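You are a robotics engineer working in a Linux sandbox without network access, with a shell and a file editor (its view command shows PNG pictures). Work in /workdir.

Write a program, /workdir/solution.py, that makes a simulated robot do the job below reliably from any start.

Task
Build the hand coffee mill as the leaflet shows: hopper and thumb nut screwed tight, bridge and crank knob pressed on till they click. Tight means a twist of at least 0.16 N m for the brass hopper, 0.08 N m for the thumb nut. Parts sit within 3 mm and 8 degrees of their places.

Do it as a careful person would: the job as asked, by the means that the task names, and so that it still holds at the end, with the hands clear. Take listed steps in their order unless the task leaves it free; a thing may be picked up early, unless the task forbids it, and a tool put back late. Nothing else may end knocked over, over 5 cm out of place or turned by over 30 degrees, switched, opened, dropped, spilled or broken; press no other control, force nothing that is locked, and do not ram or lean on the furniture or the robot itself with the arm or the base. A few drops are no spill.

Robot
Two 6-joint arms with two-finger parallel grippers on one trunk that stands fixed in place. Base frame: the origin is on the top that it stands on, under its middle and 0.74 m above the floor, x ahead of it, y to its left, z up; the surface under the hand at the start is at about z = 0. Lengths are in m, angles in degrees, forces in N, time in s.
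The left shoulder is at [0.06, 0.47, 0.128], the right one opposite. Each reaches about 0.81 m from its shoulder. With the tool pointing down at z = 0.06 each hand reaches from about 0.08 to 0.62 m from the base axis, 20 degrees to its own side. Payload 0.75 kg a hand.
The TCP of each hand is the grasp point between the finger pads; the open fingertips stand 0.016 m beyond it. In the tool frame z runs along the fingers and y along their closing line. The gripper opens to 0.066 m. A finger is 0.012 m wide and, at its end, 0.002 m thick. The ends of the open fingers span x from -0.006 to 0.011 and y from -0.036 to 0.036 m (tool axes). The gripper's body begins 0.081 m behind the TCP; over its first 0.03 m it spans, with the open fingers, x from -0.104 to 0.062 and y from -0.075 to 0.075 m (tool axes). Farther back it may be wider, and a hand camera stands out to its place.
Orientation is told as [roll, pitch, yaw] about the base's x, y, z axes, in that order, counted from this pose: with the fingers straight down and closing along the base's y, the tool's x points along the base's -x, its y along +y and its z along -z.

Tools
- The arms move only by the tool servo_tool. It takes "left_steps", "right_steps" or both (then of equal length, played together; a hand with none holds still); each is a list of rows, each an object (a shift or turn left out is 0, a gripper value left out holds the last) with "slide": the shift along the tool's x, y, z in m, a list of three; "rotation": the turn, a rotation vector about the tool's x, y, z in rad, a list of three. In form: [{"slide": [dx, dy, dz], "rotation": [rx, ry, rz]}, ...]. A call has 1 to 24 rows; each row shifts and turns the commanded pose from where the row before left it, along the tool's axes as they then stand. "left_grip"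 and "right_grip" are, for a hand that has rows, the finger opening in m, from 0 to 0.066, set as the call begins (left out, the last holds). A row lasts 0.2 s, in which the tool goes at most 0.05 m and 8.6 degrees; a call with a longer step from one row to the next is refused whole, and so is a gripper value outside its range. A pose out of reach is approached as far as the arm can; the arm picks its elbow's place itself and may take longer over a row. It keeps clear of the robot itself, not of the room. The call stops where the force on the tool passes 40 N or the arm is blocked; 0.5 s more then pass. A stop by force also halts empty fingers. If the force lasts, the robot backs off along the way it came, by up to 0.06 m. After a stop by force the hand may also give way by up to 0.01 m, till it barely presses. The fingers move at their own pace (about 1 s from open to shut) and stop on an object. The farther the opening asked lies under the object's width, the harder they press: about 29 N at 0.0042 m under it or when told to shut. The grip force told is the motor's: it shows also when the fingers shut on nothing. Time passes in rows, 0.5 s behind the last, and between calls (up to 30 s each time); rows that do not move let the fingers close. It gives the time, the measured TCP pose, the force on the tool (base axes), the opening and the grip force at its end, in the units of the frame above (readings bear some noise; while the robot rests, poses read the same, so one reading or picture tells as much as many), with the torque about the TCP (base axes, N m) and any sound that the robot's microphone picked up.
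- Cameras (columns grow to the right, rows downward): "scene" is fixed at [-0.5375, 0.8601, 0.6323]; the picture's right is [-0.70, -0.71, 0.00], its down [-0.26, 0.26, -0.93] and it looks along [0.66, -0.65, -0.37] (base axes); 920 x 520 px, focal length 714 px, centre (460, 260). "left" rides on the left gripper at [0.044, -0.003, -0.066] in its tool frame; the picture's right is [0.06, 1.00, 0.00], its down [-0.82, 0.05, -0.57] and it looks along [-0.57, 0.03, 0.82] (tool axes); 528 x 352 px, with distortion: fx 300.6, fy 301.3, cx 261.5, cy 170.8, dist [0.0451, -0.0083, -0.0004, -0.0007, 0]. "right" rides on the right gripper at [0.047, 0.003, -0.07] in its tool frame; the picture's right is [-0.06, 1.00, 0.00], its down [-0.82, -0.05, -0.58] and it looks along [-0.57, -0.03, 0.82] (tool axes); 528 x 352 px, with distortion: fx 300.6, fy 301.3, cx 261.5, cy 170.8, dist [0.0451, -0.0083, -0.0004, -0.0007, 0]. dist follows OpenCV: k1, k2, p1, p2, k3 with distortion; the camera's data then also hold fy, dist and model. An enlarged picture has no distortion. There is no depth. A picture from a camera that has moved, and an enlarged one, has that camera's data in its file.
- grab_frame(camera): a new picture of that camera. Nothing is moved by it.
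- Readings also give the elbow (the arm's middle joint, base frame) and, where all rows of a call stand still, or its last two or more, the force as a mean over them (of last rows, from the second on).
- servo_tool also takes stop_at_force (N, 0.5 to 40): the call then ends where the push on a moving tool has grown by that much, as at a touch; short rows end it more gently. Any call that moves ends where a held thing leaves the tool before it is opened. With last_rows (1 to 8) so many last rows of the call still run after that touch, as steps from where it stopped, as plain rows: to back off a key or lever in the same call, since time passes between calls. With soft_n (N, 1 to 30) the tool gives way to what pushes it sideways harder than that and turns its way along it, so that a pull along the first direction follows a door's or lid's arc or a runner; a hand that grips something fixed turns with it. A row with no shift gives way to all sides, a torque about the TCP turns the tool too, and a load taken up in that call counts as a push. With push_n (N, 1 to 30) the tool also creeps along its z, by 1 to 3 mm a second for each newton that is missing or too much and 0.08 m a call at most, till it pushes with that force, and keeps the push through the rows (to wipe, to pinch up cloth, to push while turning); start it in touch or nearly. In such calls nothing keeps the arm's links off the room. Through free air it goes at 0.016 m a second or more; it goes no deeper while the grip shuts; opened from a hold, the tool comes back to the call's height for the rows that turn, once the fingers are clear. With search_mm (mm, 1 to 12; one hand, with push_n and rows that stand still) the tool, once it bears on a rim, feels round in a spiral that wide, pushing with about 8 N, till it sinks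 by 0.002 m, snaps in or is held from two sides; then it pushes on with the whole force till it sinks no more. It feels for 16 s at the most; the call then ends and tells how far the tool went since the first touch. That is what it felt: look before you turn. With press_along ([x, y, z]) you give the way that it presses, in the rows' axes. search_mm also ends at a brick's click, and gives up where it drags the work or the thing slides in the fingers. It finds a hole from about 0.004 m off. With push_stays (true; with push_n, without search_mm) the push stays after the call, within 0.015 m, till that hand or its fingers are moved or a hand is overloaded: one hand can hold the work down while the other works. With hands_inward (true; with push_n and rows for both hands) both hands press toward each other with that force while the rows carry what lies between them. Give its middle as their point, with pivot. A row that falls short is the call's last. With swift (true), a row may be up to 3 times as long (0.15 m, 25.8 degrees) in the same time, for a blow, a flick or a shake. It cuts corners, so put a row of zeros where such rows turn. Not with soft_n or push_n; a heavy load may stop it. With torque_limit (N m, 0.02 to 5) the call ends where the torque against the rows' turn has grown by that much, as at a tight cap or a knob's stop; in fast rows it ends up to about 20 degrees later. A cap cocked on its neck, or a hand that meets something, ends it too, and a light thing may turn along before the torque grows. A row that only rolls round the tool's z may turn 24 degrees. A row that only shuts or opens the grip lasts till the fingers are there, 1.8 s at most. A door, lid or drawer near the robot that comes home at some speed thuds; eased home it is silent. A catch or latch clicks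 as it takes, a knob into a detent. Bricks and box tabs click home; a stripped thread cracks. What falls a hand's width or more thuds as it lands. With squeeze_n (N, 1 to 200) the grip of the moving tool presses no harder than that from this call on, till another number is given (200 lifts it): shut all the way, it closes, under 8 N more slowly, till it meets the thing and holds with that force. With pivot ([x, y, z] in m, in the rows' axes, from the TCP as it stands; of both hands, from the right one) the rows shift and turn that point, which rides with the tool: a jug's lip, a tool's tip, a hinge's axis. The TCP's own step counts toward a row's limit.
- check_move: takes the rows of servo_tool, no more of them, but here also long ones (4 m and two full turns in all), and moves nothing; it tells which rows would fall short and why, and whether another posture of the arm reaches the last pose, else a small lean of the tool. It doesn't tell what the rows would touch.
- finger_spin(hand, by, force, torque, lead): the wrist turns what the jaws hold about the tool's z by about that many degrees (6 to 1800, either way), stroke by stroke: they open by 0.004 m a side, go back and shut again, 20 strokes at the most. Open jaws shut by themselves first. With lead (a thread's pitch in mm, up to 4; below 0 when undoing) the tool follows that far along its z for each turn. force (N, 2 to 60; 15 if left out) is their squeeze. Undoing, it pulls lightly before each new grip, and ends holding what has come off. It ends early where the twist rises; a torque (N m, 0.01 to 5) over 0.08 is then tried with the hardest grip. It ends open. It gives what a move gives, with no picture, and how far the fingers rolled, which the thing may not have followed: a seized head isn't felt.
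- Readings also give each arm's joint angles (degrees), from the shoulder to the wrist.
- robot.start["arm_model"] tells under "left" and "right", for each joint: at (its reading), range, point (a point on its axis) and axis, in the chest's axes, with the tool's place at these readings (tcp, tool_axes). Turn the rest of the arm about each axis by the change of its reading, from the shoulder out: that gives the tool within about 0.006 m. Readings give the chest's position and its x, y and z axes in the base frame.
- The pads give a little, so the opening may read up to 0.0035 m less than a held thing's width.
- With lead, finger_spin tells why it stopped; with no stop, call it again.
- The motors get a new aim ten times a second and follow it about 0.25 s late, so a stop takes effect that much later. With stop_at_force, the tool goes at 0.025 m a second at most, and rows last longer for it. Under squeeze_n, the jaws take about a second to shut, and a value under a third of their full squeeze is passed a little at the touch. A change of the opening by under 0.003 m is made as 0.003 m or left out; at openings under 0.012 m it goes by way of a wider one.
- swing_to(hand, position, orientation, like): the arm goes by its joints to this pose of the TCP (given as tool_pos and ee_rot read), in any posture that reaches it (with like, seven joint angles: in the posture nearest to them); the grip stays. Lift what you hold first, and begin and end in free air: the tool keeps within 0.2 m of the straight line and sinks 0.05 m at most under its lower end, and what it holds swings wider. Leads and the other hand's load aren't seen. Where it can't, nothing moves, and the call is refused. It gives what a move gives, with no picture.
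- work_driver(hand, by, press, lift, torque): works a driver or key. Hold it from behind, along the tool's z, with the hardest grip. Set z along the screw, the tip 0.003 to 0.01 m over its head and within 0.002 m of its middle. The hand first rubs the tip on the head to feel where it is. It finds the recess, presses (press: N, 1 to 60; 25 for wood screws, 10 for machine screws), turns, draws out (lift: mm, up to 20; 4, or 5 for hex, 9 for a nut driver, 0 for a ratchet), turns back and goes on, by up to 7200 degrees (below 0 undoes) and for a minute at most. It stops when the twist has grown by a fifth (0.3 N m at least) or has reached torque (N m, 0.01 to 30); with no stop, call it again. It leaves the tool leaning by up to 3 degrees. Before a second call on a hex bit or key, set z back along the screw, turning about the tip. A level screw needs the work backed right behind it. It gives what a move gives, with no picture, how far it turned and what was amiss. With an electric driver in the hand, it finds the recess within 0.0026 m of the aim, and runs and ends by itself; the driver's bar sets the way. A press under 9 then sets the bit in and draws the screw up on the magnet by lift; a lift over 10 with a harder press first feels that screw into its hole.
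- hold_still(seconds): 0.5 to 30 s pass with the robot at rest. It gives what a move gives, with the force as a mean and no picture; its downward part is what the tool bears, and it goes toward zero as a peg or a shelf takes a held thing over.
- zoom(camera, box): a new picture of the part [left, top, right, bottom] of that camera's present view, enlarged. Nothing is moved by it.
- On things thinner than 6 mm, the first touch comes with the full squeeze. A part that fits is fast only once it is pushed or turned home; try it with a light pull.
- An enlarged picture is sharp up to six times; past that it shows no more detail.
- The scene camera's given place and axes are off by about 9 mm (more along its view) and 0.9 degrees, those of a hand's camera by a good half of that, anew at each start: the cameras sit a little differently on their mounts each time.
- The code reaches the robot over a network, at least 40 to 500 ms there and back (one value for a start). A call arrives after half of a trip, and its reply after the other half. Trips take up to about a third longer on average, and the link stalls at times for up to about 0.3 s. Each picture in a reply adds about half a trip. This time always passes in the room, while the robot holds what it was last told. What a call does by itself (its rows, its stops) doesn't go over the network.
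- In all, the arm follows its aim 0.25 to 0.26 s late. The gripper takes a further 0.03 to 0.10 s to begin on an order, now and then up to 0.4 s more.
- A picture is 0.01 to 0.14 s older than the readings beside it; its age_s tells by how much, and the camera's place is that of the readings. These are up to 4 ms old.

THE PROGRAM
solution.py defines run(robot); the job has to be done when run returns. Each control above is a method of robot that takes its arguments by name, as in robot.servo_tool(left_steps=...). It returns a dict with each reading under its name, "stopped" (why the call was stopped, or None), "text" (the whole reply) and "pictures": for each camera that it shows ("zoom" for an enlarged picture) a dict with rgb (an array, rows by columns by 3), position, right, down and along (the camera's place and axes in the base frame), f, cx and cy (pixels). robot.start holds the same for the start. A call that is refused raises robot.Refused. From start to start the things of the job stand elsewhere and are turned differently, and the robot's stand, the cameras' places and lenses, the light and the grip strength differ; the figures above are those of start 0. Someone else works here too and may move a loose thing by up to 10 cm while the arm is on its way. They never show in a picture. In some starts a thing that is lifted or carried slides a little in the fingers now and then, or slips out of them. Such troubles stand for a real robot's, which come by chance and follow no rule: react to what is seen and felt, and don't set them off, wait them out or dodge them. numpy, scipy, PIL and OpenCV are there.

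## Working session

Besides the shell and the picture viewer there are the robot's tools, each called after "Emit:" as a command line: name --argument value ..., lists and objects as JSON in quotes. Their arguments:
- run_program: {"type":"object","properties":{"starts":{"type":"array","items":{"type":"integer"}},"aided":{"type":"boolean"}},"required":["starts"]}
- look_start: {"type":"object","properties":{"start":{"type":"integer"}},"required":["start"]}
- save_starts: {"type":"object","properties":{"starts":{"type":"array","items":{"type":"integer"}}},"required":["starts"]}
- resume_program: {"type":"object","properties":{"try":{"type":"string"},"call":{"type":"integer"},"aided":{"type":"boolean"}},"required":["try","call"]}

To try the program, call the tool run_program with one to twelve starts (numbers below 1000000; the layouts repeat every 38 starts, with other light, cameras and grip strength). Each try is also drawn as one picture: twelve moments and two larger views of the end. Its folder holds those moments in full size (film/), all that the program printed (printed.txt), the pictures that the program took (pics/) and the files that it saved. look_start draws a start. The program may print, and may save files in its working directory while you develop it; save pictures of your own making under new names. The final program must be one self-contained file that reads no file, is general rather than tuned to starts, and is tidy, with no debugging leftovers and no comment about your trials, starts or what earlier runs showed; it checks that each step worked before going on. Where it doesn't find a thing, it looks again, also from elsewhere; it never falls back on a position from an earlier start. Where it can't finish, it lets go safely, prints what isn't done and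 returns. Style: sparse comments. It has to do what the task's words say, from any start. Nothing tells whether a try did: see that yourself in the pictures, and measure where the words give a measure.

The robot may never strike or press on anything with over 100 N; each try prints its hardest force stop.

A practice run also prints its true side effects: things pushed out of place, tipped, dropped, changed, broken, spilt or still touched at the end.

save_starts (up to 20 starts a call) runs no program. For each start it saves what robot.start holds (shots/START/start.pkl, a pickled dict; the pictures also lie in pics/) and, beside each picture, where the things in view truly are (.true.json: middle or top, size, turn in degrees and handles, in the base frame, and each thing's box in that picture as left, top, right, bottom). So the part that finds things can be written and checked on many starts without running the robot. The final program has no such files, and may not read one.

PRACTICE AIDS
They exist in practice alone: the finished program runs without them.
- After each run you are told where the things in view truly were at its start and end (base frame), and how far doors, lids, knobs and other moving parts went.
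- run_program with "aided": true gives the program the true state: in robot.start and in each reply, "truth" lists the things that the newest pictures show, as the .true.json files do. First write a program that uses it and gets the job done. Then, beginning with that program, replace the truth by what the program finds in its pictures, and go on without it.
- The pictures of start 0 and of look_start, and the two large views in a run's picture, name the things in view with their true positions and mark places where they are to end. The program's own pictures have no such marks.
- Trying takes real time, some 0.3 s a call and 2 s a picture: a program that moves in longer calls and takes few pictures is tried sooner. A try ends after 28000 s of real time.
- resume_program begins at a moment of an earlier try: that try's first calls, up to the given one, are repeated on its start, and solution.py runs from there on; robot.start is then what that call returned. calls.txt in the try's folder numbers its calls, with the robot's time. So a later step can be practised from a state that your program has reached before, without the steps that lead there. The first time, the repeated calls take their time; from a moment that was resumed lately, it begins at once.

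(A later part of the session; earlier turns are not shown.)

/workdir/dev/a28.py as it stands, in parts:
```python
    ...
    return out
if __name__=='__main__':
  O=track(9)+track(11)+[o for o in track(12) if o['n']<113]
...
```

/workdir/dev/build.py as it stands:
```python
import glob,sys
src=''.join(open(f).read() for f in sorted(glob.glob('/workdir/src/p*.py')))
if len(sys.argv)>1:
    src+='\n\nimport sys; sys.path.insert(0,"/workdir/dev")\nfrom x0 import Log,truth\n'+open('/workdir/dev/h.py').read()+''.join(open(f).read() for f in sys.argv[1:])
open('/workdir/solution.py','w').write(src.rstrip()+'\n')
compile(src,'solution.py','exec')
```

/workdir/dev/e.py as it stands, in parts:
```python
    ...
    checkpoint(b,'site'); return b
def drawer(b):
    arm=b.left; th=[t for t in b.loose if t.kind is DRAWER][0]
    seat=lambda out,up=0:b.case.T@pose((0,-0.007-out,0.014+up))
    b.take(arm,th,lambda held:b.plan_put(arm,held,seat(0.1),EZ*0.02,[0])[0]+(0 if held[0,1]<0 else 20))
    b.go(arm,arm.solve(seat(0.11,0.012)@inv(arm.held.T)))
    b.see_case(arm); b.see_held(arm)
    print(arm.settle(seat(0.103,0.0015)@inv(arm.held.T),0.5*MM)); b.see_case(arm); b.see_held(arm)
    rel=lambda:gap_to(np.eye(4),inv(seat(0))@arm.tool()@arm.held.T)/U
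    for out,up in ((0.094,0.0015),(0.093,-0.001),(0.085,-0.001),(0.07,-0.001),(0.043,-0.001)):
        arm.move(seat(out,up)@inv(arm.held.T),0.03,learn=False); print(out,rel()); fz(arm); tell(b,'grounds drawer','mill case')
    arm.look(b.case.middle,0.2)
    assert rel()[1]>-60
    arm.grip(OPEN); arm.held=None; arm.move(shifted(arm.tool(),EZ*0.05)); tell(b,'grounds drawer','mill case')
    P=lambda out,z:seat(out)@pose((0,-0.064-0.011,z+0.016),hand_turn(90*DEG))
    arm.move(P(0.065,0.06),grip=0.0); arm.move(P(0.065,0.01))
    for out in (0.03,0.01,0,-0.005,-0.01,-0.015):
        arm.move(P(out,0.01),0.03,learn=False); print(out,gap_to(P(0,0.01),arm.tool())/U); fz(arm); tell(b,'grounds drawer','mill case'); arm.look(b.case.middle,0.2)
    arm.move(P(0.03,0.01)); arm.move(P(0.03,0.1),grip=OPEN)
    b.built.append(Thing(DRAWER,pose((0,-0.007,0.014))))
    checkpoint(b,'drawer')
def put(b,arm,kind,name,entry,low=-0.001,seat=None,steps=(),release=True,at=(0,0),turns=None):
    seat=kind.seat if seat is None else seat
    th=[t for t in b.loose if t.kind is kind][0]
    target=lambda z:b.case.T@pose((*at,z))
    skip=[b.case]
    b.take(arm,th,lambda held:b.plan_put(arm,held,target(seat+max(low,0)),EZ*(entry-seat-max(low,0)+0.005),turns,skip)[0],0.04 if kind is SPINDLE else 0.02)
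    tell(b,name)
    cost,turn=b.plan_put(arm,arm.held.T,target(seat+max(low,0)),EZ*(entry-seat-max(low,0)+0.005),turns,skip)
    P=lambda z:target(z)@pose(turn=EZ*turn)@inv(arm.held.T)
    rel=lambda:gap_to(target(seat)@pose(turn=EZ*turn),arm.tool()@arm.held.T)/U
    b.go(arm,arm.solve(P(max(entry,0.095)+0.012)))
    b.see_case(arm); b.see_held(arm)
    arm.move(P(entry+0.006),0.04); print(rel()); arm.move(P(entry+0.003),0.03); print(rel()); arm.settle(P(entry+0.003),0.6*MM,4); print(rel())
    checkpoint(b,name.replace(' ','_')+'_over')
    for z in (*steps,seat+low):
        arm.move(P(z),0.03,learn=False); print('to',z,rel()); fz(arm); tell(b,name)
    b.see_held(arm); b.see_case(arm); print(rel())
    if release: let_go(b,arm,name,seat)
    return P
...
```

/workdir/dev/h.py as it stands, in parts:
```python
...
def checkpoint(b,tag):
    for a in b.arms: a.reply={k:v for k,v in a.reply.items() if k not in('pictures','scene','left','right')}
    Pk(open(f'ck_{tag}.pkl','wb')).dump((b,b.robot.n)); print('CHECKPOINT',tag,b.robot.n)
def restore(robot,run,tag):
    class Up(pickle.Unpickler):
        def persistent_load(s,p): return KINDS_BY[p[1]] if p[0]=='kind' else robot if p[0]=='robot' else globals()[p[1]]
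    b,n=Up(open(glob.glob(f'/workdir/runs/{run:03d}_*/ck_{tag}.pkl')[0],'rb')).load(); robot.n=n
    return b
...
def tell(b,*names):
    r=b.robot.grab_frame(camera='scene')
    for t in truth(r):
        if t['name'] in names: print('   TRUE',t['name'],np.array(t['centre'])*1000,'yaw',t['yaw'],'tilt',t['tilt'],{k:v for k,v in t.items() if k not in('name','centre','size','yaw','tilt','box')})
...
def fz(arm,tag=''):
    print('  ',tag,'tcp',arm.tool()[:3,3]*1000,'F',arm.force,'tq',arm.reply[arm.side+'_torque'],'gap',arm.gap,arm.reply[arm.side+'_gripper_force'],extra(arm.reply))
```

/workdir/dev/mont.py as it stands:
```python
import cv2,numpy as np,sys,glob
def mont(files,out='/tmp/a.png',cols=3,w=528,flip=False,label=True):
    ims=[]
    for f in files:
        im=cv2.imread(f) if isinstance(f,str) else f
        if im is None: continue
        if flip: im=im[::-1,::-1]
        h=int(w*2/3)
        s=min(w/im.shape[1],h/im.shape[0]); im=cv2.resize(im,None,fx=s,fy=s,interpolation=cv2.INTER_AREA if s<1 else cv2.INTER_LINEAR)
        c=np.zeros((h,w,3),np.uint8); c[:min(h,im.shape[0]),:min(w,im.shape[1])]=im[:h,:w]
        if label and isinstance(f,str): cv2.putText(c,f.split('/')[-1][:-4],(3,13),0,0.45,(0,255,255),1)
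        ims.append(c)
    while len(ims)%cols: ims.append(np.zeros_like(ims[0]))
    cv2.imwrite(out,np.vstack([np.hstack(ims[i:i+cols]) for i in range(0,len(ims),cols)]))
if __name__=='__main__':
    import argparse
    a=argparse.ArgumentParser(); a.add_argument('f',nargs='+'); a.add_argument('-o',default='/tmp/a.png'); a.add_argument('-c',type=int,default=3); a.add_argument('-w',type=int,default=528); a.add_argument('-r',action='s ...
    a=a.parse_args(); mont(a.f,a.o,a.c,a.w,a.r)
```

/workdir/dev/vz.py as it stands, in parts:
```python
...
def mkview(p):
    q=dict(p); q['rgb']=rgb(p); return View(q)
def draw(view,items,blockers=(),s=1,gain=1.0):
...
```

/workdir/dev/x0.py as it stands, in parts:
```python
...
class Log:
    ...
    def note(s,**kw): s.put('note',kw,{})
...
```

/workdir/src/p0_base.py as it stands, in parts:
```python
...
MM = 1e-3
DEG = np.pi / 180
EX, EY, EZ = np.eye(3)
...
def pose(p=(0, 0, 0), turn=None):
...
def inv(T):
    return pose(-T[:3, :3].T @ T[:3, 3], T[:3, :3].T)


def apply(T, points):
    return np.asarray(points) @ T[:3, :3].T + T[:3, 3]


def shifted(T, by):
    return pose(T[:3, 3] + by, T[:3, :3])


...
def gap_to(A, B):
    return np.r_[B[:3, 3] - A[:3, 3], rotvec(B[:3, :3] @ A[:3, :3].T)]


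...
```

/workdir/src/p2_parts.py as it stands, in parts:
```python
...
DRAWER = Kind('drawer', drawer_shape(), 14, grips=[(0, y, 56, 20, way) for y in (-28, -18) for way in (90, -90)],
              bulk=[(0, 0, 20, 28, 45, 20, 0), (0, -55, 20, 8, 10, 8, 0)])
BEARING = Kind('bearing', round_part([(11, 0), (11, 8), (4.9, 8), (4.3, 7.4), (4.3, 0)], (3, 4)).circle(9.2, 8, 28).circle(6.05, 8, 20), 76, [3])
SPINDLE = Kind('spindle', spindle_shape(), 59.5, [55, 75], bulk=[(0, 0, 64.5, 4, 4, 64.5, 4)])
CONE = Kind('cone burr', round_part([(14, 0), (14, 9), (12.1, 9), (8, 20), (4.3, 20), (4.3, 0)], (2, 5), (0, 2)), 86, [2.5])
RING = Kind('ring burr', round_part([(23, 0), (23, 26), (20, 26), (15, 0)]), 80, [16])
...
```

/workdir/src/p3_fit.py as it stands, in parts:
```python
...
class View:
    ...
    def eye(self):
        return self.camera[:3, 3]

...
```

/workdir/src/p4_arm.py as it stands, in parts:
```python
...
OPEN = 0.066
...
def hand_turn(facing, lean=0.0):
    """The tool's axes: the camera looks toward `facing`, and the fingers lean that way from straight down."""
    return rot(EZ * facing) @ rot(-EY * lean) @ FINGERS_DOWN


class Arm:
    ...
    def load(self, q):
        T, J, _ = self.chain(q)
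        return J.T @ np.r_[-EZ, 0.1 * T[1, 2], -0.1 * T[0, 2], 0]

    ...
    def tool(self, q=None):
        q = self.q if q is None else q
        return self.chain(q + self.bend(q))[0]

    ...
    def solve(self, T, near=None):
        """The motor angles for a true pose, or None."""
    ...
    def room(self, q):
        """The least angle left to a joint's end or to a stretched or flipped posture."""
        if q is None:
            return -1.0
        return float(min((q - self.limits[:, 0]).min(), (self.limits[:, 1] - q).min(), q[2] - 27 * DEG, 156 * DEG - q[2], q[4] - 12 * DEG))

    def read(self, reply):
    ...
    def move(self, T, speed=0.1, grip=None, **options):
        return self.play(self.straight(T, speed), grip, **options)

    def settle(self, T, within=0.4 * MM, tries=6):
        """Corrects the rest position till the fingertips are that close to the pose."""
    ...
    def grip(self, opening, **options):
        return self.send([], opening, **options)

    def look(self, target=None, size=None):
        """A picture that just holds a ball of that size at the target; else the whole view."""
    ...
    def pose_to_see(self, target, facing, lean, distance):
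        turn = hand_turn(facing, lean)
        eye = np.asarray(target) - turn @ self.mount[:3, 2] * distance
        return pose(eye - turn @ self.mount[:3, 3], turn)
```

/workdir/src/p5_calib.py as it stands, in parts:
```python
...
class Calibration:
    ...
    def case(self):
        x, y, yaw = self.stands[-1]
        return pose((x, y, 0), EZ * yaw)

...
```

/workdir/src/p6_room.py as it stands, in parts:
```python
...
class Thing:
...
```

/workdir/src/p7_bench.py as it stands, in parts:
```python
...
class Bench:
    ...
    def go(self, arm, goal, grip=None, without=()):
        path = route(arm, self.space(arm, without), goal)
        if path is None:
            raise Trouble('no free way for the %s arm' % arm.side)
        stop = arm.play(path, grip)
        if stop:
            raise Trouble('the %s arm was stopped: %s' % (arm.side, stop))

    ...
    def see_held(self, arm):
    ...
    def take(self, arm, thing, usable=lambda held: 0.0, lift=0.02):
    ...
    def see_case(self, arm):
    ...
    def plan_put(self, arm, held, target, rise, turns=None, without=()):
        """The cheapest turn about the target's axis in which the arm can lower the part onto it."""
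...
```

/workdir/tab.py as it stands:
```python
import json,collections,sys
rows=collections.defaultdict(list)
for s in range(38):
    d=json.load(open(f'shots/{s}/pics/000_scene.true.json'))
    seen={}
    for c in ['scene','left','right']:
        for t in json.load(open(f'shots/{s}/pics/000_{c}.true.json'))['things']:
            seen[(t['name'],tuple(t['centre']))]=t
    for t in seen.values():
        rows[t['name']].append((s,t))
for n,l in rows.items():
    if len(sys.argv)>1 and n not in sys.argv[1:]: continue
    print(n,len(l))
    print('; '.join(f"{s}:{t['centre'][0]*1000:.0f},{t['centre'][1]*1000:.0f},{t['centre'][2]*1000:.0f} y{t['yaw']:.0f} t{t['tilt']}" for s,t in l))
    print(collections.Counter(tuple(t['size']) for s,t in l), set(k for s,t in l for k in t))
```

View /tmp/a.png

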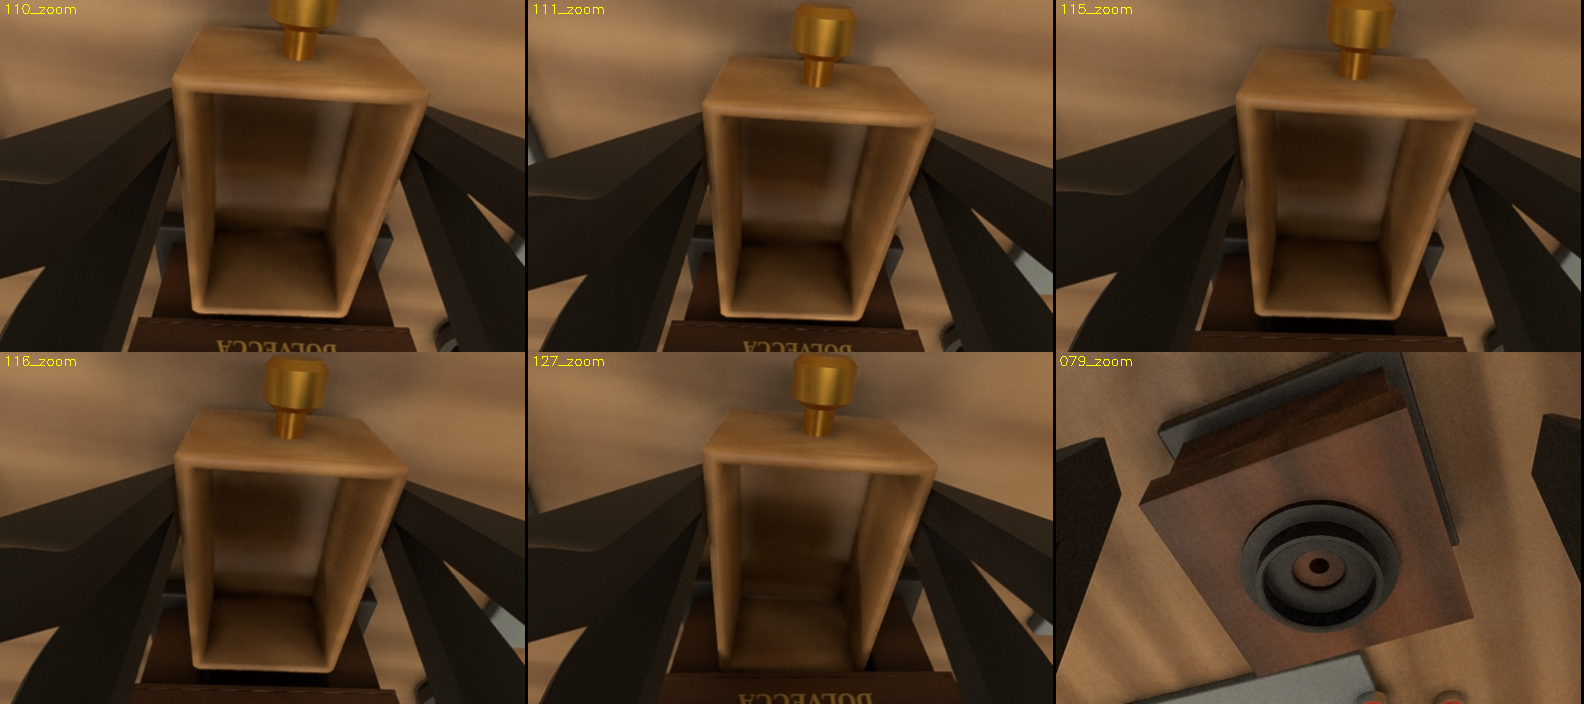

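```bash
cd /workdir && python3 - <<'EOF'
import re
s=open('dev/e.py').read()
a=s.index('def drawer(b):'); z=s.index('def put(')
new='''def drawer(b):
    arm=b.left; th=[t for t in b.loose if t.kind is DRAWER][0]
    def seat(out,up=0,aside=0,yaw=0): return b.case.T@pose((aside,0.038-out,0.014+up),EZ*yaw*DEG)@pose((0,-0.045,0))
    b.take(arm,th,lambda held:b.plan_put(arm,held,seat(0.1),EZ*0.02,[0])[0]+(0 if held[0,1]<0 else 20))
    b.go(arm,arm.solve(seat(0.11,0.012)@inv(arm.held.T)))
    b.see_case(arm); b.see_held(arm)
    print(arm.settle(seat(0.105,0.002,-0.0015,6)@inv(arm.held.T),0.5*MM)); b.see_case(arm); b.see_held(arm)
    rel=lambda:gap_to(np.eye(4),inv(seat(0)@pose((0,0.045,0)))@arm.tool()@arm.held.T@pose((0,0.045,0)))/U
    for a in ((0.097,0.001,-0.0015,6),(0.089,-0.0005,-0.0015,6),(0.089,-0.0005,0.002,6),(0.082,-0.0005,0.002,3),(0.075,-0.0005,0.001,0),(0.043,-0.0005,0,0)):
        arm.move(seat(*a)@inv(arm.held.T),0.03,learn=False); print(a,rel()); fz(arm); tell(b,'grounds drawer','mill case')
    arm.look(b.case.middle,0.2)
    assert rel()[1]>-60
    arm.grip(OPEN); arm.held=None; arm.move(shifted(arm.tool(),EZ*0.05)); tell(b,'grounds drawer','mill case')
    P=lambda out,z:seat(out)@pose((0,-0.064-0.011,z+0.016),hand_turn(90*DEG))
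    arm.move(P(0.065,0.06),grip=0.0); arm.move(P(0.065,0.01))
    for out in (0.03,0.01,0,-0.005,-0.01,-0.015):
        arm.move(P(out,0.01),0.03,learn=False); print(out,gap_to(P(0,0.01),arm.tool())/U); fz(arm); tell(b,'grounds drawer','mill case'); arm.look(b.case.middle,0.2)
    arm.move(P(0.03,0.01)); arm.move(P(0.03,0.1),grip=OPEN)
    b.built.append(Thing(DRAWER,pose((0,-0.007,0.014))))
    checkpoint(b,'drawer')
'''
open('dev/e.py','w').write(s[:a]+new+s[z:])
EOF
cat > dev/t5.py <<'EOF'
def run(robot):
    robot=Log(robot); b=restore(robot,13,'site'); drawer(b)
    put(b,b.left,BEARING,'ball bearing',0.080,0)
    put(b,b.left,SPINDLE,'spindle',0.084,steps=(0.079,0.07))
    put(b,b.left,CONE,'cone burr',0.189,0.007,steps=(0.18,0.168,0.14))
    put(b,b.left,RING,'ring burr',0.189,steps=(0.15,0.11,0.093,0.087))
EOF
python3 dev/build.py dev/e.py dev/t5.py
```

```text
(no output)
```

Emit:
resume_program --try "013_start14" --call 72 --aided true

```text
start 14: the program crashed; ended at 198 s after 35 calls; force stops 0; side effects: mill drawer is still touched; picture: runs/014_start14/film.png
truly, at the start (base frame, m): mill case middle [0.332, -0.009, 0.045], turned 43.0 degrees; grounds drawer middle [0.245, 0.271, 0.029], turned -90.0 degrees; ball bearing middle [0.173, 0.213, 0.004], turned 102.0 degrees; ball bearing middle [0.225, 0.183, 0.013], turned -171.0 degrees; spindle middle [0.445, 0.348, 0.074], turned -90.0 degrees; cone burr middle [0.479, 0.391, 0.019], turned 158.0 degrees; ring burr middle [0.496, 0.234, 0.022], turned 116.0 degrees; hopper lid middle [0.27, -0.262, 0.015], turned 105.0 degrees; spacer middle [0.081, -0.3, 0.004], turned -41.0 degrees; crank middle [0.336, -0.197, 0.022], turned 2.0 degrees; brass hopper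 middle [0.403, 0.252, 0.04], turned -73.0 degrees; bearing bridge middle [0.159, -0.158, 0.007], turned 100.0 degrees; thumb nut middle [0.363, -0.305, 0.017], turned 18.0 degrees; crank knob middle [0.42, -0.382, 0.025], turned 144.0 degrees; crank board middle [0.371, -0.256, 0.008], turned -87.0 degrees; burr board middle [0.359, 0.263, 0.017], turned -90.0 degrees
truly, at the end (base frame, m): mill case middle [0.189, 0.001, 0.045], turned 99.0 degrees; grounds drawer middle [0.292, 0.018, 0.035], turned 94.0 degrees; ball bearing middle [0.173, 0.213, 0.004], turned 102.0 degrees; ball bearing middle [0.225, 0.183, 0.013], turned -171.0 degrees; spindle middle [0.445, 0.348, 0.074], turned -90.0 degrees; cone burr middle [0.479, 0.391, 0.019], turned 158.0 degrees; ring burr middle [0.496, 0.234, 0.022], turned 116.0 degrees; hopper lid middle [0.27, -0.262, 0.015], turned 105.0 degrees; spacer middle [0.081, -0.3, 0.004], turned -41.0 degrees; crank middle [0.336, -0.197, 0.022], turned 2.0 degrees; brass hopper middle [0.403, 0.252, 0.04], turned -73.0 degrees; bearing bridge middle [0.159, -0.158, 0.007], turned 100.0 degrees; thumb nut middle [0.363, -0.305, 0.017], turned 18.0 degrees; crank knob middle [0.42, -0.382, 0.025], turned 144.0 degrees; burr board middle [0.359, 0.263, 0.017], turned -90.0 degrees; crank board middle [0.371, -0.256, 0.008], turned -87.0 degrees
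.05] gap 0.055
(0.097, 0.001, -0.0015, 6) [ -0.94 -97.71   0.01  -0.     0.04   6.  ]
    tcp [328.49  13.51  49.21] F [ 3.8 -7.6 -0.1] tq [0.16, 0.12, 0.01] gap 0.055 32.9 []
   TRUE mill case [202.   2.  45.] yaw 92.0 tilt 0 {'foot_top_z': [0.0, 0.09]}
   TRUE grounds drawer [315.  12.  34.] yaw 98.0 tilt 0 {'foot_top_z': [0.014, 0.054]}
(0.089, -0.0005, -0.0015, 6) [  0.42 -93.56  -0.6   -0.32   0.1    6.42]
    tcp [324.01  15.24  48.98] F [ 6.2 -8.9  0.6] tq [0.18, 0.07, 0.03] gap 0.055 32.3 []
   TRUE mill case [202.   2.  45.] yaw 92.0 tilt 0 {'foot_top_z': [0.0, 0.09]}
   TRUE grounds drawer [311.  13.  34.] yaw 99.0 tilt 0 {'foot_top_z': [0.013, 0.054]}
(0.089, -0.0005, 0.002, 6) [  3.53 -93.38   0.33  -0.53   0.2    6.22]
    tcp [323.61  18.14  50.17] F [-1.8  5.6 -2.8] tq [-0.1, -0.25, -0.04] gap 0.055 32.9 []
   TRUE mill case [202.   2.  45.] yaw 92.0 tilt 0 {'foot_top_z': [0.0, 0.09]}
   TRUE grounds drawer [310.  16.  35.] yaw 98.0 tilt 0 {'foot_top_z': [0.015, 0.055]}
(0.082, -0.0005, 0.002, 3) [  3.97 -92.45   0.38  -0.71   0.35   3.82]
    tcp [322.93  15.66  50.45] F [ 7.4 -7.6  1. ] tq [0.13, 0.08, 0.03] gap 0.055 32.6 []
   TRUE mill case [202.   2.  45.] yaw 92.0 tilt 0 {'foot_top_z': [0.0, 0.09]}
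   TRUE grounds drawer [310.  14.  35.] yaw 96.0 tilt 0 {'foot_top_z': [0.015, 0.055]}
(0.075, -0.0005, 0.001, 0) [  4.54 -90.91   0.95  -0.88   0.32   1.11]
    tcp [321.54  12.78  51.24] F [ 1.3  4.2 -2.3] tq [-0.12, -0.22, -0.13] gap 0.055 32.7 []
   TRUE mill case [202.   2.  45.] yaw 92.0 tilt 0 {'foot_top_z': [0.0, 0.09]}
   TRUE grounds drawer [308.  12.  36.] yaw 93.0 tilt 0 {'foot_top_z': [0.015, 0.056]}
(0.043, -0.0005, 0, 0) [  9.81 -74.8   -1.43  -1.71  -0.18   2.27]
    tcp [304.61  18.48  49.88] F [12.1 -5.2  0.7] tq [0.25, -0.05, -0.32] gap 0.055 32.6 []
   TRUE mill case [189.   1.  45.] yaw 99.0 tilt 0 {'foot_top_z': [0.0, 0.09]}
   TRUE grounds drawer [292.  18.  35.] yaw 94.0 tilt 0 {'foot_top_z': [0.015, 0.055]}
Traceback (most recent call last):
  File "solution.py", line 1215, in run
    robot=Log(robot); b=restore(robot,13,'site'); drawer(b)
                                                  ~~~~~~^^^
  File "solution.py", line 1180, in drawer
    assert rel()[1]>-60
           ^^^^^^^^^^^^
AssertionError
```

```bash
cd /workdir && cat > dev/t6.py <<'EOF'
def run(robot):
    robot=Log(robot); b=restore(robot,13,'site'); arm=b.left
    for facing,lean,d in ((180,25,0.17),(215,30,0.17),(150,30,0.17),(200,5,0.15)):
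        tgt=apply(b.case.T,(0,-0.052,0.03))
        q=arm.solve(arm.pose_to_see(tgt,facing*DEG,lean*DEG,d))
        print(facing,q is not None and q/DEG, arm.room(q))
        if arm.room(q)<0: continue
        try: b.go(arm,q)
        except Trouble as e: print(e); continue
        for t,s in ((tgt,0.15),(tgt,0.07),(apply(b.case.T,(0.028,-0.052,0.016)),0.035),(apply(b.case.T,(-0.028,-0.052,0.016)),0.035)):
            v=arm.look(t,s); robot.note(view=('case',b.case.T,v.camera))
EOF
python3 dev/build.py dev/e.py dev/t6.py
```

```text
(no output)
```

Emit:
resume_program --try "013_start14" --call 72 --aided true

```text
start 14: the program ran to its end; ended at 161 s after 16 calls; force stops 0; side effects: none; picture: runs/015_start14/film.png
truly, at the start (base frame, m): mill case middle [0.332, -0.009, 0.045], turned 43.0 degrees; grounds drawer middle [0.245, 0.271, 0.029], turned -90.0 degrees; ball bearing middle [0.173, 0.213, 0.004], turned 102.0 degrees; ball bearing middle [0.225, 0.183, 0.013], turned -171.0 degrees; spindle middle [0.445, 0.348, 0.074], turned -90.0 degrees; cone burr middle [0.479, 0.391, 0.019], turned 158.0 degrees; ring burr middle [0.496, 0.234, 0.022], turned 116.0 degrees; hopper lid middle [0.27, -0.262, 0.015], turned 105.0 degrees; spacer middle [0.081, -0.3, 0.004], turned -41.0 degrees; crank middle [0.336, -0.197, 0.022], turned 2.0 degrees; brass hopper middle [0.403, 0.252, 0.04], turned -73.0 degrees; bearing bridge middle [0.159, -0.158, 0.007], turned 100.0 degrees; thumb nut middle [0.363, -0.305, 0.017], turned 18.0 degrees; crank knob middle [0.42, -0.382, 0.025], turned 144.0 degrees; crank board middle [0.371, -0.256, 0.008], turned -87.0 degrees; burr board middle [0.359, 0.263, 0.017], turned -90.0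 degrees
truly, at the end (base frame, m): mill case middle [0.202, 0.002, 0.045], turned 92.0 degrees; grounds drawer middle [0.245, 0.271, 0.029], turned -90.0 degrees; ball bearing middle [0.173, 0.213, 0.004], turned 102.0 degrees; ball bearing middle [0.225, 0.183, 0.013], turned -171.0 degrees; spindle middle [0.445, 0.348, 0.074], turned -90.0 degrees; cone burr middle [0.479, 0.391, 0.019], turned 158.0 degrees; ring burr middle [0.496, 0.234, 0.022], turned 116.0 degrees; hopper lid middle [0.27, -0.262, 0.015], turned 105.0 degrees; spacer middle [0.081, -0.3, 0.004], turned -41.0 degrees; crank middle [0.336, -0.197, 0.022], turned 2.0 degrees; brass hopper middle [0.403, 0.252, 0.04], turned -73.0 degrees; bearing bridge middle [0.159, -0.158, 0.007], turned 100.0 degrees; thumb nut middle [0.363, -0.305, 0.017], turned 18.0 degrees; crank knob middle [0.42, -0.382, 0.025], turned 144.0 degrees; burr board middle [0.359, 0.263, 0.017], turned -90.0 degrees; crank board middle [0.371, -0.256, 0.008], turned -87.0 degrees
180 [  53.55   57.54   30.16   19.64  105.82 -123.64] 0.05514965613883649
215 [  47.55   34.17   76.66   29.61   74.85 -107.56] 0.6253105788443099
150 False -1.0
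200 [  61.24   34.73   67.59    3.94   77.58 -100.51] 0.6155608816889173
```

```bash
cd /workdir/dev && cat > notes.py <<'EOF'
from vz import *
def noted(run):
    L=load(run); out=[]; last=None
    for n,name,kw,d in L:
        if name=='zoom': last=(n,d['pictures']['zoom'])
        if name=='note' and 'view' in kw:
            v=mkview(last[1]); k,T,cam=kw['view']; v.camera=cam; out.append((last[0],k,T,v))
    return out
KB={k.name:k for k in globals().values() if isinstance(k,Kind)}
if __name__=='__main__':
    import argparse
    a=argparse.ArgumentParser(); a.add_argument('run',type=int); a.add_argument('-n',type=int,nargs='*'); a.add_argument('-k',nargs='*'); a.add_argument('-g',type=float,default=1.6); a.add_argument('-c',type=int,default=3); a.add_argument('-s',type=float,default=1); a.add_argument('-x',action='store_true'); a=a.parse_args()
    ims=[]
    for n,k,T,v in noted(a.run):
        if a.n and n not in a.n or a.k and k not in a.k: continue
        im=draw(v,[] if a.x else [(KB[k].shape,T)],s=a.s,gain=a.g); cv2.putText(im,f'{n} {k}',(3,13),0,0.45,(0,255,255),1); ims.append(im)
    mont(ims,cols=a.c,w=int(528*a.s)); print(len(ims))
EOF
python3 notes.py 15 -g 2.2 -c 4
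```

```text
12
```

View /tmp/a.png

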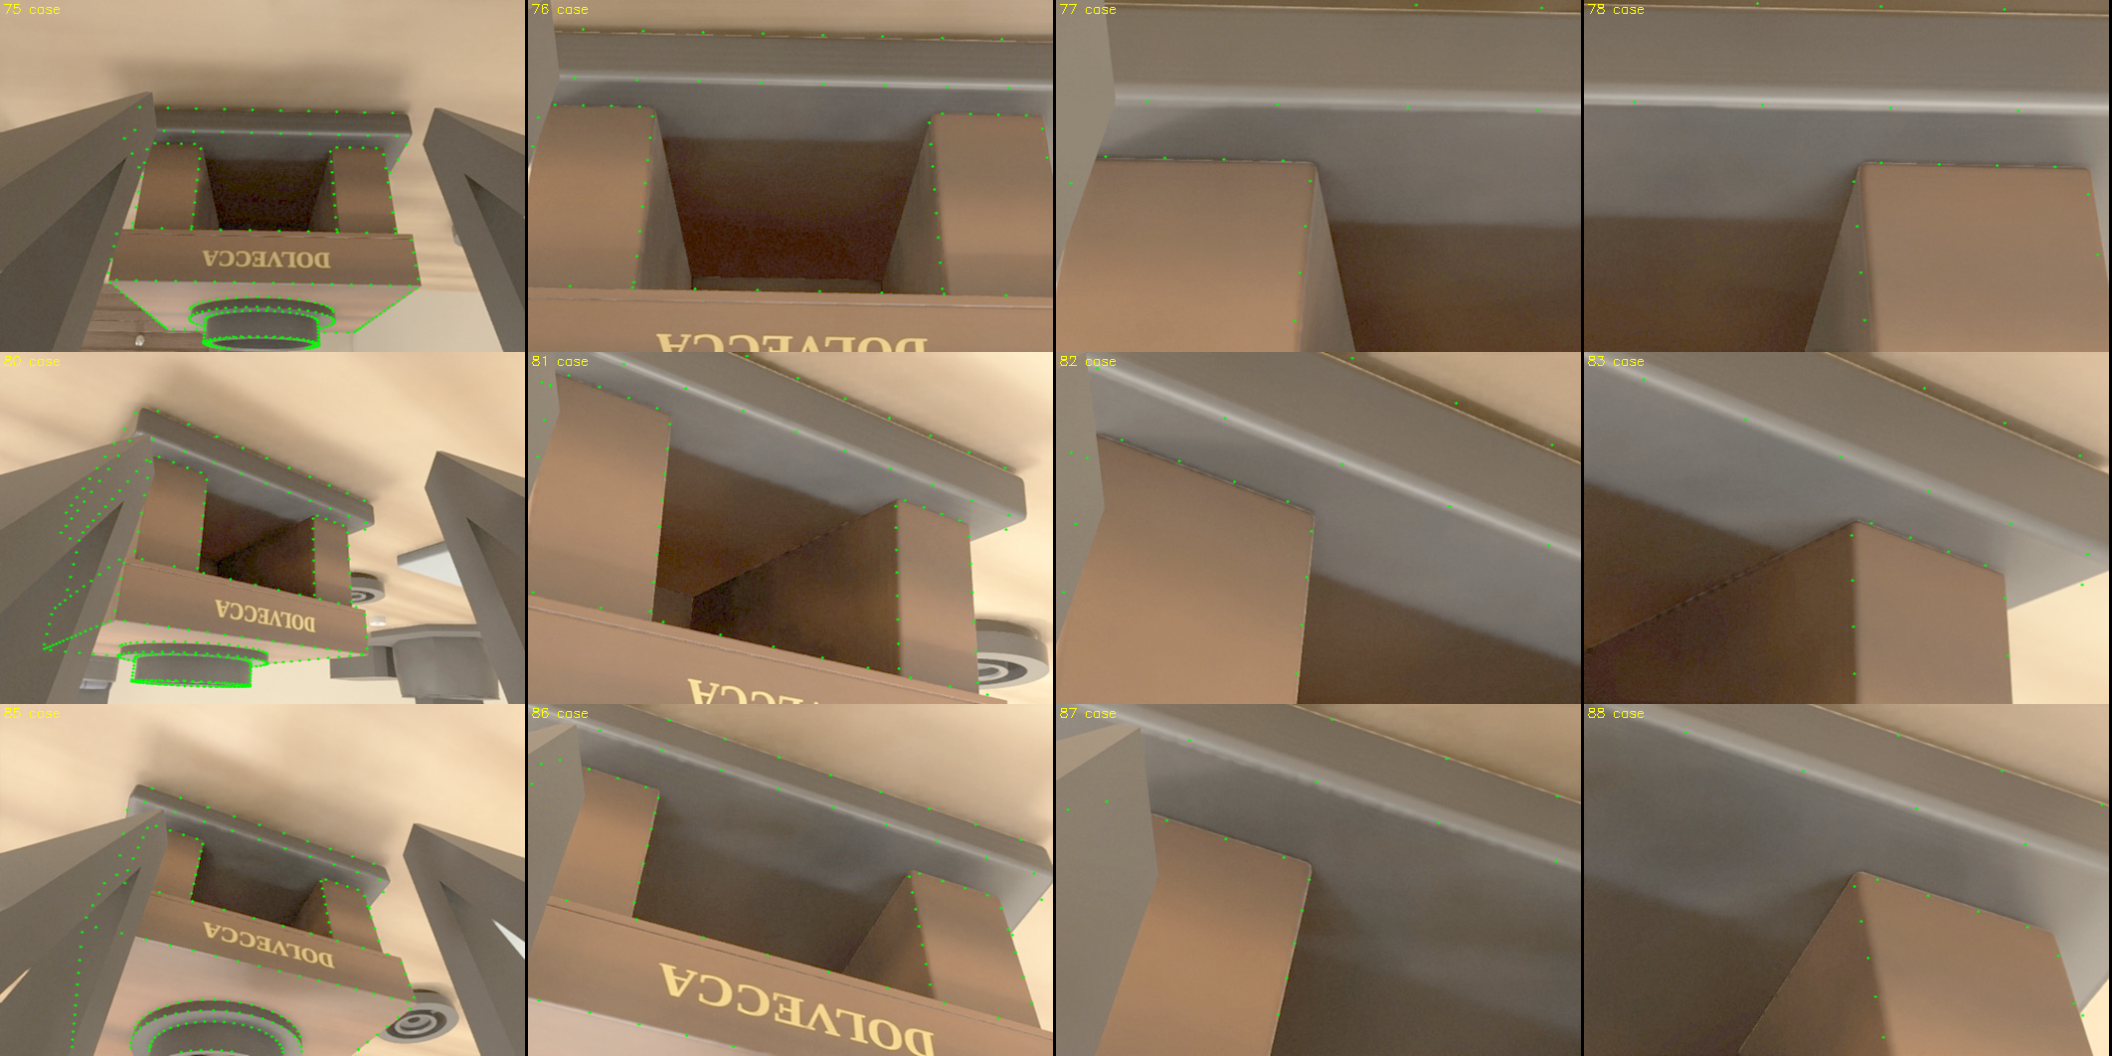

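```bash
cd /workdir && python3 tab.py "grounds drawer" | tail -1 && python3 - <<'EOF'
s=open('dev/e.py').read()
s=s.replace("seat(0.105,0.002,-0.0015,6)","seat(0.107,0.002,-0.004,8)")
s=s.replace("((0.097,0.001,-0.0015,6),(0.089,-0.0005,-0.0015,6),(0.089,-0.0005,0.002,6),(0.082,-0.0005,0.002,3),(0.075,-0.0005,0.001,0),(0.043,-0.0005,0,0))","((0.097,0.001,-0.004,8),(0.0885,0.0,-0.004,8),(0.0885,0.0,0.0015,8),(0.0865,0.0,0.0015,3),(0.08,0.0,0.001,0),(0.065,0,0,0),(0.043,0,0,0))")
open('dev/e.py','w').write(s)
EOF
python3 dev/build.py dev/e.py dev/t5.py
```

```text
Counter({(0.056, 0.109, 0.04): 38}) {'foot_top_z', 'tilt', 'centre', 'name', 'yaw', 'size'}
```

Emit:
resume_program --try "013_start14" --call 72 --aided true

```text
start 14: the program ran to its end; ended at 414 s after 197 calls; force stops 0; side effects: none; picture: runs/016_start14/film.png
truly, at the start (base frame, m): mill case middle [0.332, -0.009, 0.045], turned 43.0 degrees; grounds drawer middle [0.245, 0.271, 0.029], turned -90.0 degrees; ball bearing middle [0.173, 0.213, 0.004], turned 102.0 degrees; ball bearing middle [0.225, 0.183, 0.013], turned -171.0 degrees; spindle middle [0.445, 0.348, 0.074], turned -90.0 degrees; cone burr middle [0.479, 0.391, 0.019], turned 158.0 degrees; ring burr middle [0.496, 0.234, 0.022], turned 116.0 degrees; hopper lid middle [0.27, -0.262, 0.015], turned 105.0 degrees; spacer middle [0.081, -0.3, 0.004], turned -41.0 degrees; crank middle [0.336, -0.197, 0.022], turned 2.0 degrees; brass hopper middle [0.403, 0.252, 0.04], turned -73.0 degrees; bearing bridge middle [0.159, -0.158, 0.007], turned 100.0 degrees; thumb nut middle [0.363, -0.305, 0.017], turned 18.0 degrees; crank knob middle [0.42, -0.382, 0.025], turned 144.0 degrees; crank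 board middle [0.371, -0.256, 0.008], turned -87.0 degrees; burr board middle [0.359, 0.263, 0.017], turned -90.0 degrees
truly, at the end (base frame, m): mill case middle [0.202, 0.002, 0.045], turned 92.0 degrees; grounds drawer middle [0.218, 0.003, 0.034], turned 92.0 degrees; ball bearing middle [0.394, -0.013, 0.011], turned -61.0 degrees; ball bearing middle [0.225, 0.183, 0.013], turned -171.0 degrees; spindle middle [0.337, -0.037, 0.007], turned -91.0 degrees; cone burr middle [0.201, 0.003, 0.09], turned 99.0 degrees; ring burr middle [0.201, 0.003, 0.093], turned 71.0 degrees; hopper lid middle [0.27, -0.262, 0.015], turned 105.0 degrees; spacer middle [0.081, -0.3, 0.004], turned -41.0 degrees; crank middle [0.336, -0.197, 0.022], turned 2.0 degrees; brass hopper middle [0.403, 0.252, 0.04], turned -73.0 degrees; bearing bridge middle [0.159, -0.158, 0.007], turned 100.0 degrees; thumb nut middle [0.363, -0.305, 0.017], turned 18.0 degrees; crank knob middle [0.42, -0.382, 0.025], turned 144.0 degrees; crank board middle [0.371, -0.256, 0.008], turned -87.0 degrees; mill leaflet middle [0.63, -0.275, 0.133], turned -90.0 degrees
p 0.0349 0.1 []
   TRUE cone burr [201.   2.  90.] yaw 99.0 tilt 0 {'foot_top_z': [0.08, 0.1]}
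   TRUE mill case [202.   2.  45.] yaw 92.0 tilt 0 {'foot_top_z': [0.0, 0.09]}
   TRUE cone burr [201.   2.  90.] yaw 99.0 tilt 0 {'foot_top_z': [0.08, 0.1]}
CHECKPOINT cone_burr 232
see ring burr 0.87 175 [-2.64 -0.8   0.98 -0.03 -0.36  0.01]
see ring burr 0.82 179 [-0.67 -0.08 -0.03 -0.05  0.04  0.04]
at grip [-0.   -0.96  0.95]
held ring burr 0.8 167 [ 0.93  1.02 -0.31  0.1   0.75  0.  ] gap 0.0448
   TRUE ring burr [497. 235.  40.] yaw 116.0 tilt 1 {'foot_top_z': [0.027, 0.053]}
case 0.79 118 [-0.17 -0.24 -0.26 -0.03  0.06 -0.37]
held ring burr 0.76 166 [-0.02  0.03  0.   -0.51 -0.61 -0.  ] gap 0.0448
[  1.43  -1.98 113.13   0.06   0.08   0.16]
[  0.31  -0.34 111.65   0.16   0.11   0.07]
[  0.31  -0.34 111.65   0.16   0.11   0.07]
CHECKPOINT ring_burr_over 251
to 0.15 [ 0.46 -0.29 70.82 -0.22 -0.05  0.04]
    tcp [198.52  -0.05 181.5 ] F [ 1.5 -4.3 -0.3] tq [-0.03, -0.07, -0.04] gap 0.0448 33.3 []
   TRUE ring burr [202.   2. 163.] yaw 72.0 tilt 1 {'foot_top_z': [0.15, 0.177]}
to 0.11 [ 0.18 -0.44 29.34  0.07  0.01 -0.02]
    tcp [198.27  -0.36 140.02] F [  2.4 -11.1   0.8] tq [0.08, 0.07, -0.04] gap 0.0448 32.8 []
   TRUE ring burr [202.   2. 122.] yaw 72.0 tilt 1 {'foot_top_z': [0.109, 0.136]}
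to 0.093 [-0.89  1.39 12.65  0.03  0.2  -0.07]
    tcp [197.29   1.49 123.32] F [-1.3  3.5 -3.2] tq [0.11, -0.05, 0.03] gap 0.0448 32.3 []
   TRUE ring burr [200.   4. 105.] yaw 72.0 tilt 1 {'foot_top_z': [0.092, 0.119]}
to 0.087 [ 0.21 -0.1   7.58 -0.51 -0.12 -0.04]
    tcp [198.22   0.29 118.28] F [ 0.1  0.2 -2.1] tq [-0.16, -0.07, 0.01] gap 0.0448 33.0 []
   TRUE ring burr [201.   2. 100.] yaw 72.0 tilt 1 {'foot_top_z': [0.087, 0.114]}
to 0.079 [ 0.21  0.04  0.59 -0.41 -0.11 -0.02]
    tcp [198.24   0.38 111.28] F [ 0.6 -4.  -0.9] tq [0.05, -0.03, 0.04] gap 0.0448 32.9 []
   TRUE ring burr [201.   3.  93.] yaw 71.0 tilt 1 {'foot_top_z': [0.08, 0.107]}
held ring burr 0.7 168 [ 0.14 -0.08 -0.24  0.66  0.55 -0.01] gap 0.0448
case 0.82 128 [ 0.2   0.23  0.24  0.06 -0.01  0.29]
[-0.5   0.87  0.49 -0.15  0.64 -0.29]
   open tcp [198.14   0.77 111.37] F [ 1.1 -7.3 -0.8] tq [-0.1, -0.06, 0.04] gap 0.0528 0.1 []
   TRUE ring burr [201.   3.  93.] yaw 71.0 tilt 0 {'foot_top_z': [0.08, 0.106]}
   TRUE mill case [202.   2.  45.] yaw 92.0 tilt 0 {'foot_top_z': [0.0, 0.09]}
   TRUE ring burr [201.   3.  93.] yaw 71.0 tilt 0 {'foot_top_z': [0.08, 0.106]}
CHECKPOINT ring_burr 269
```

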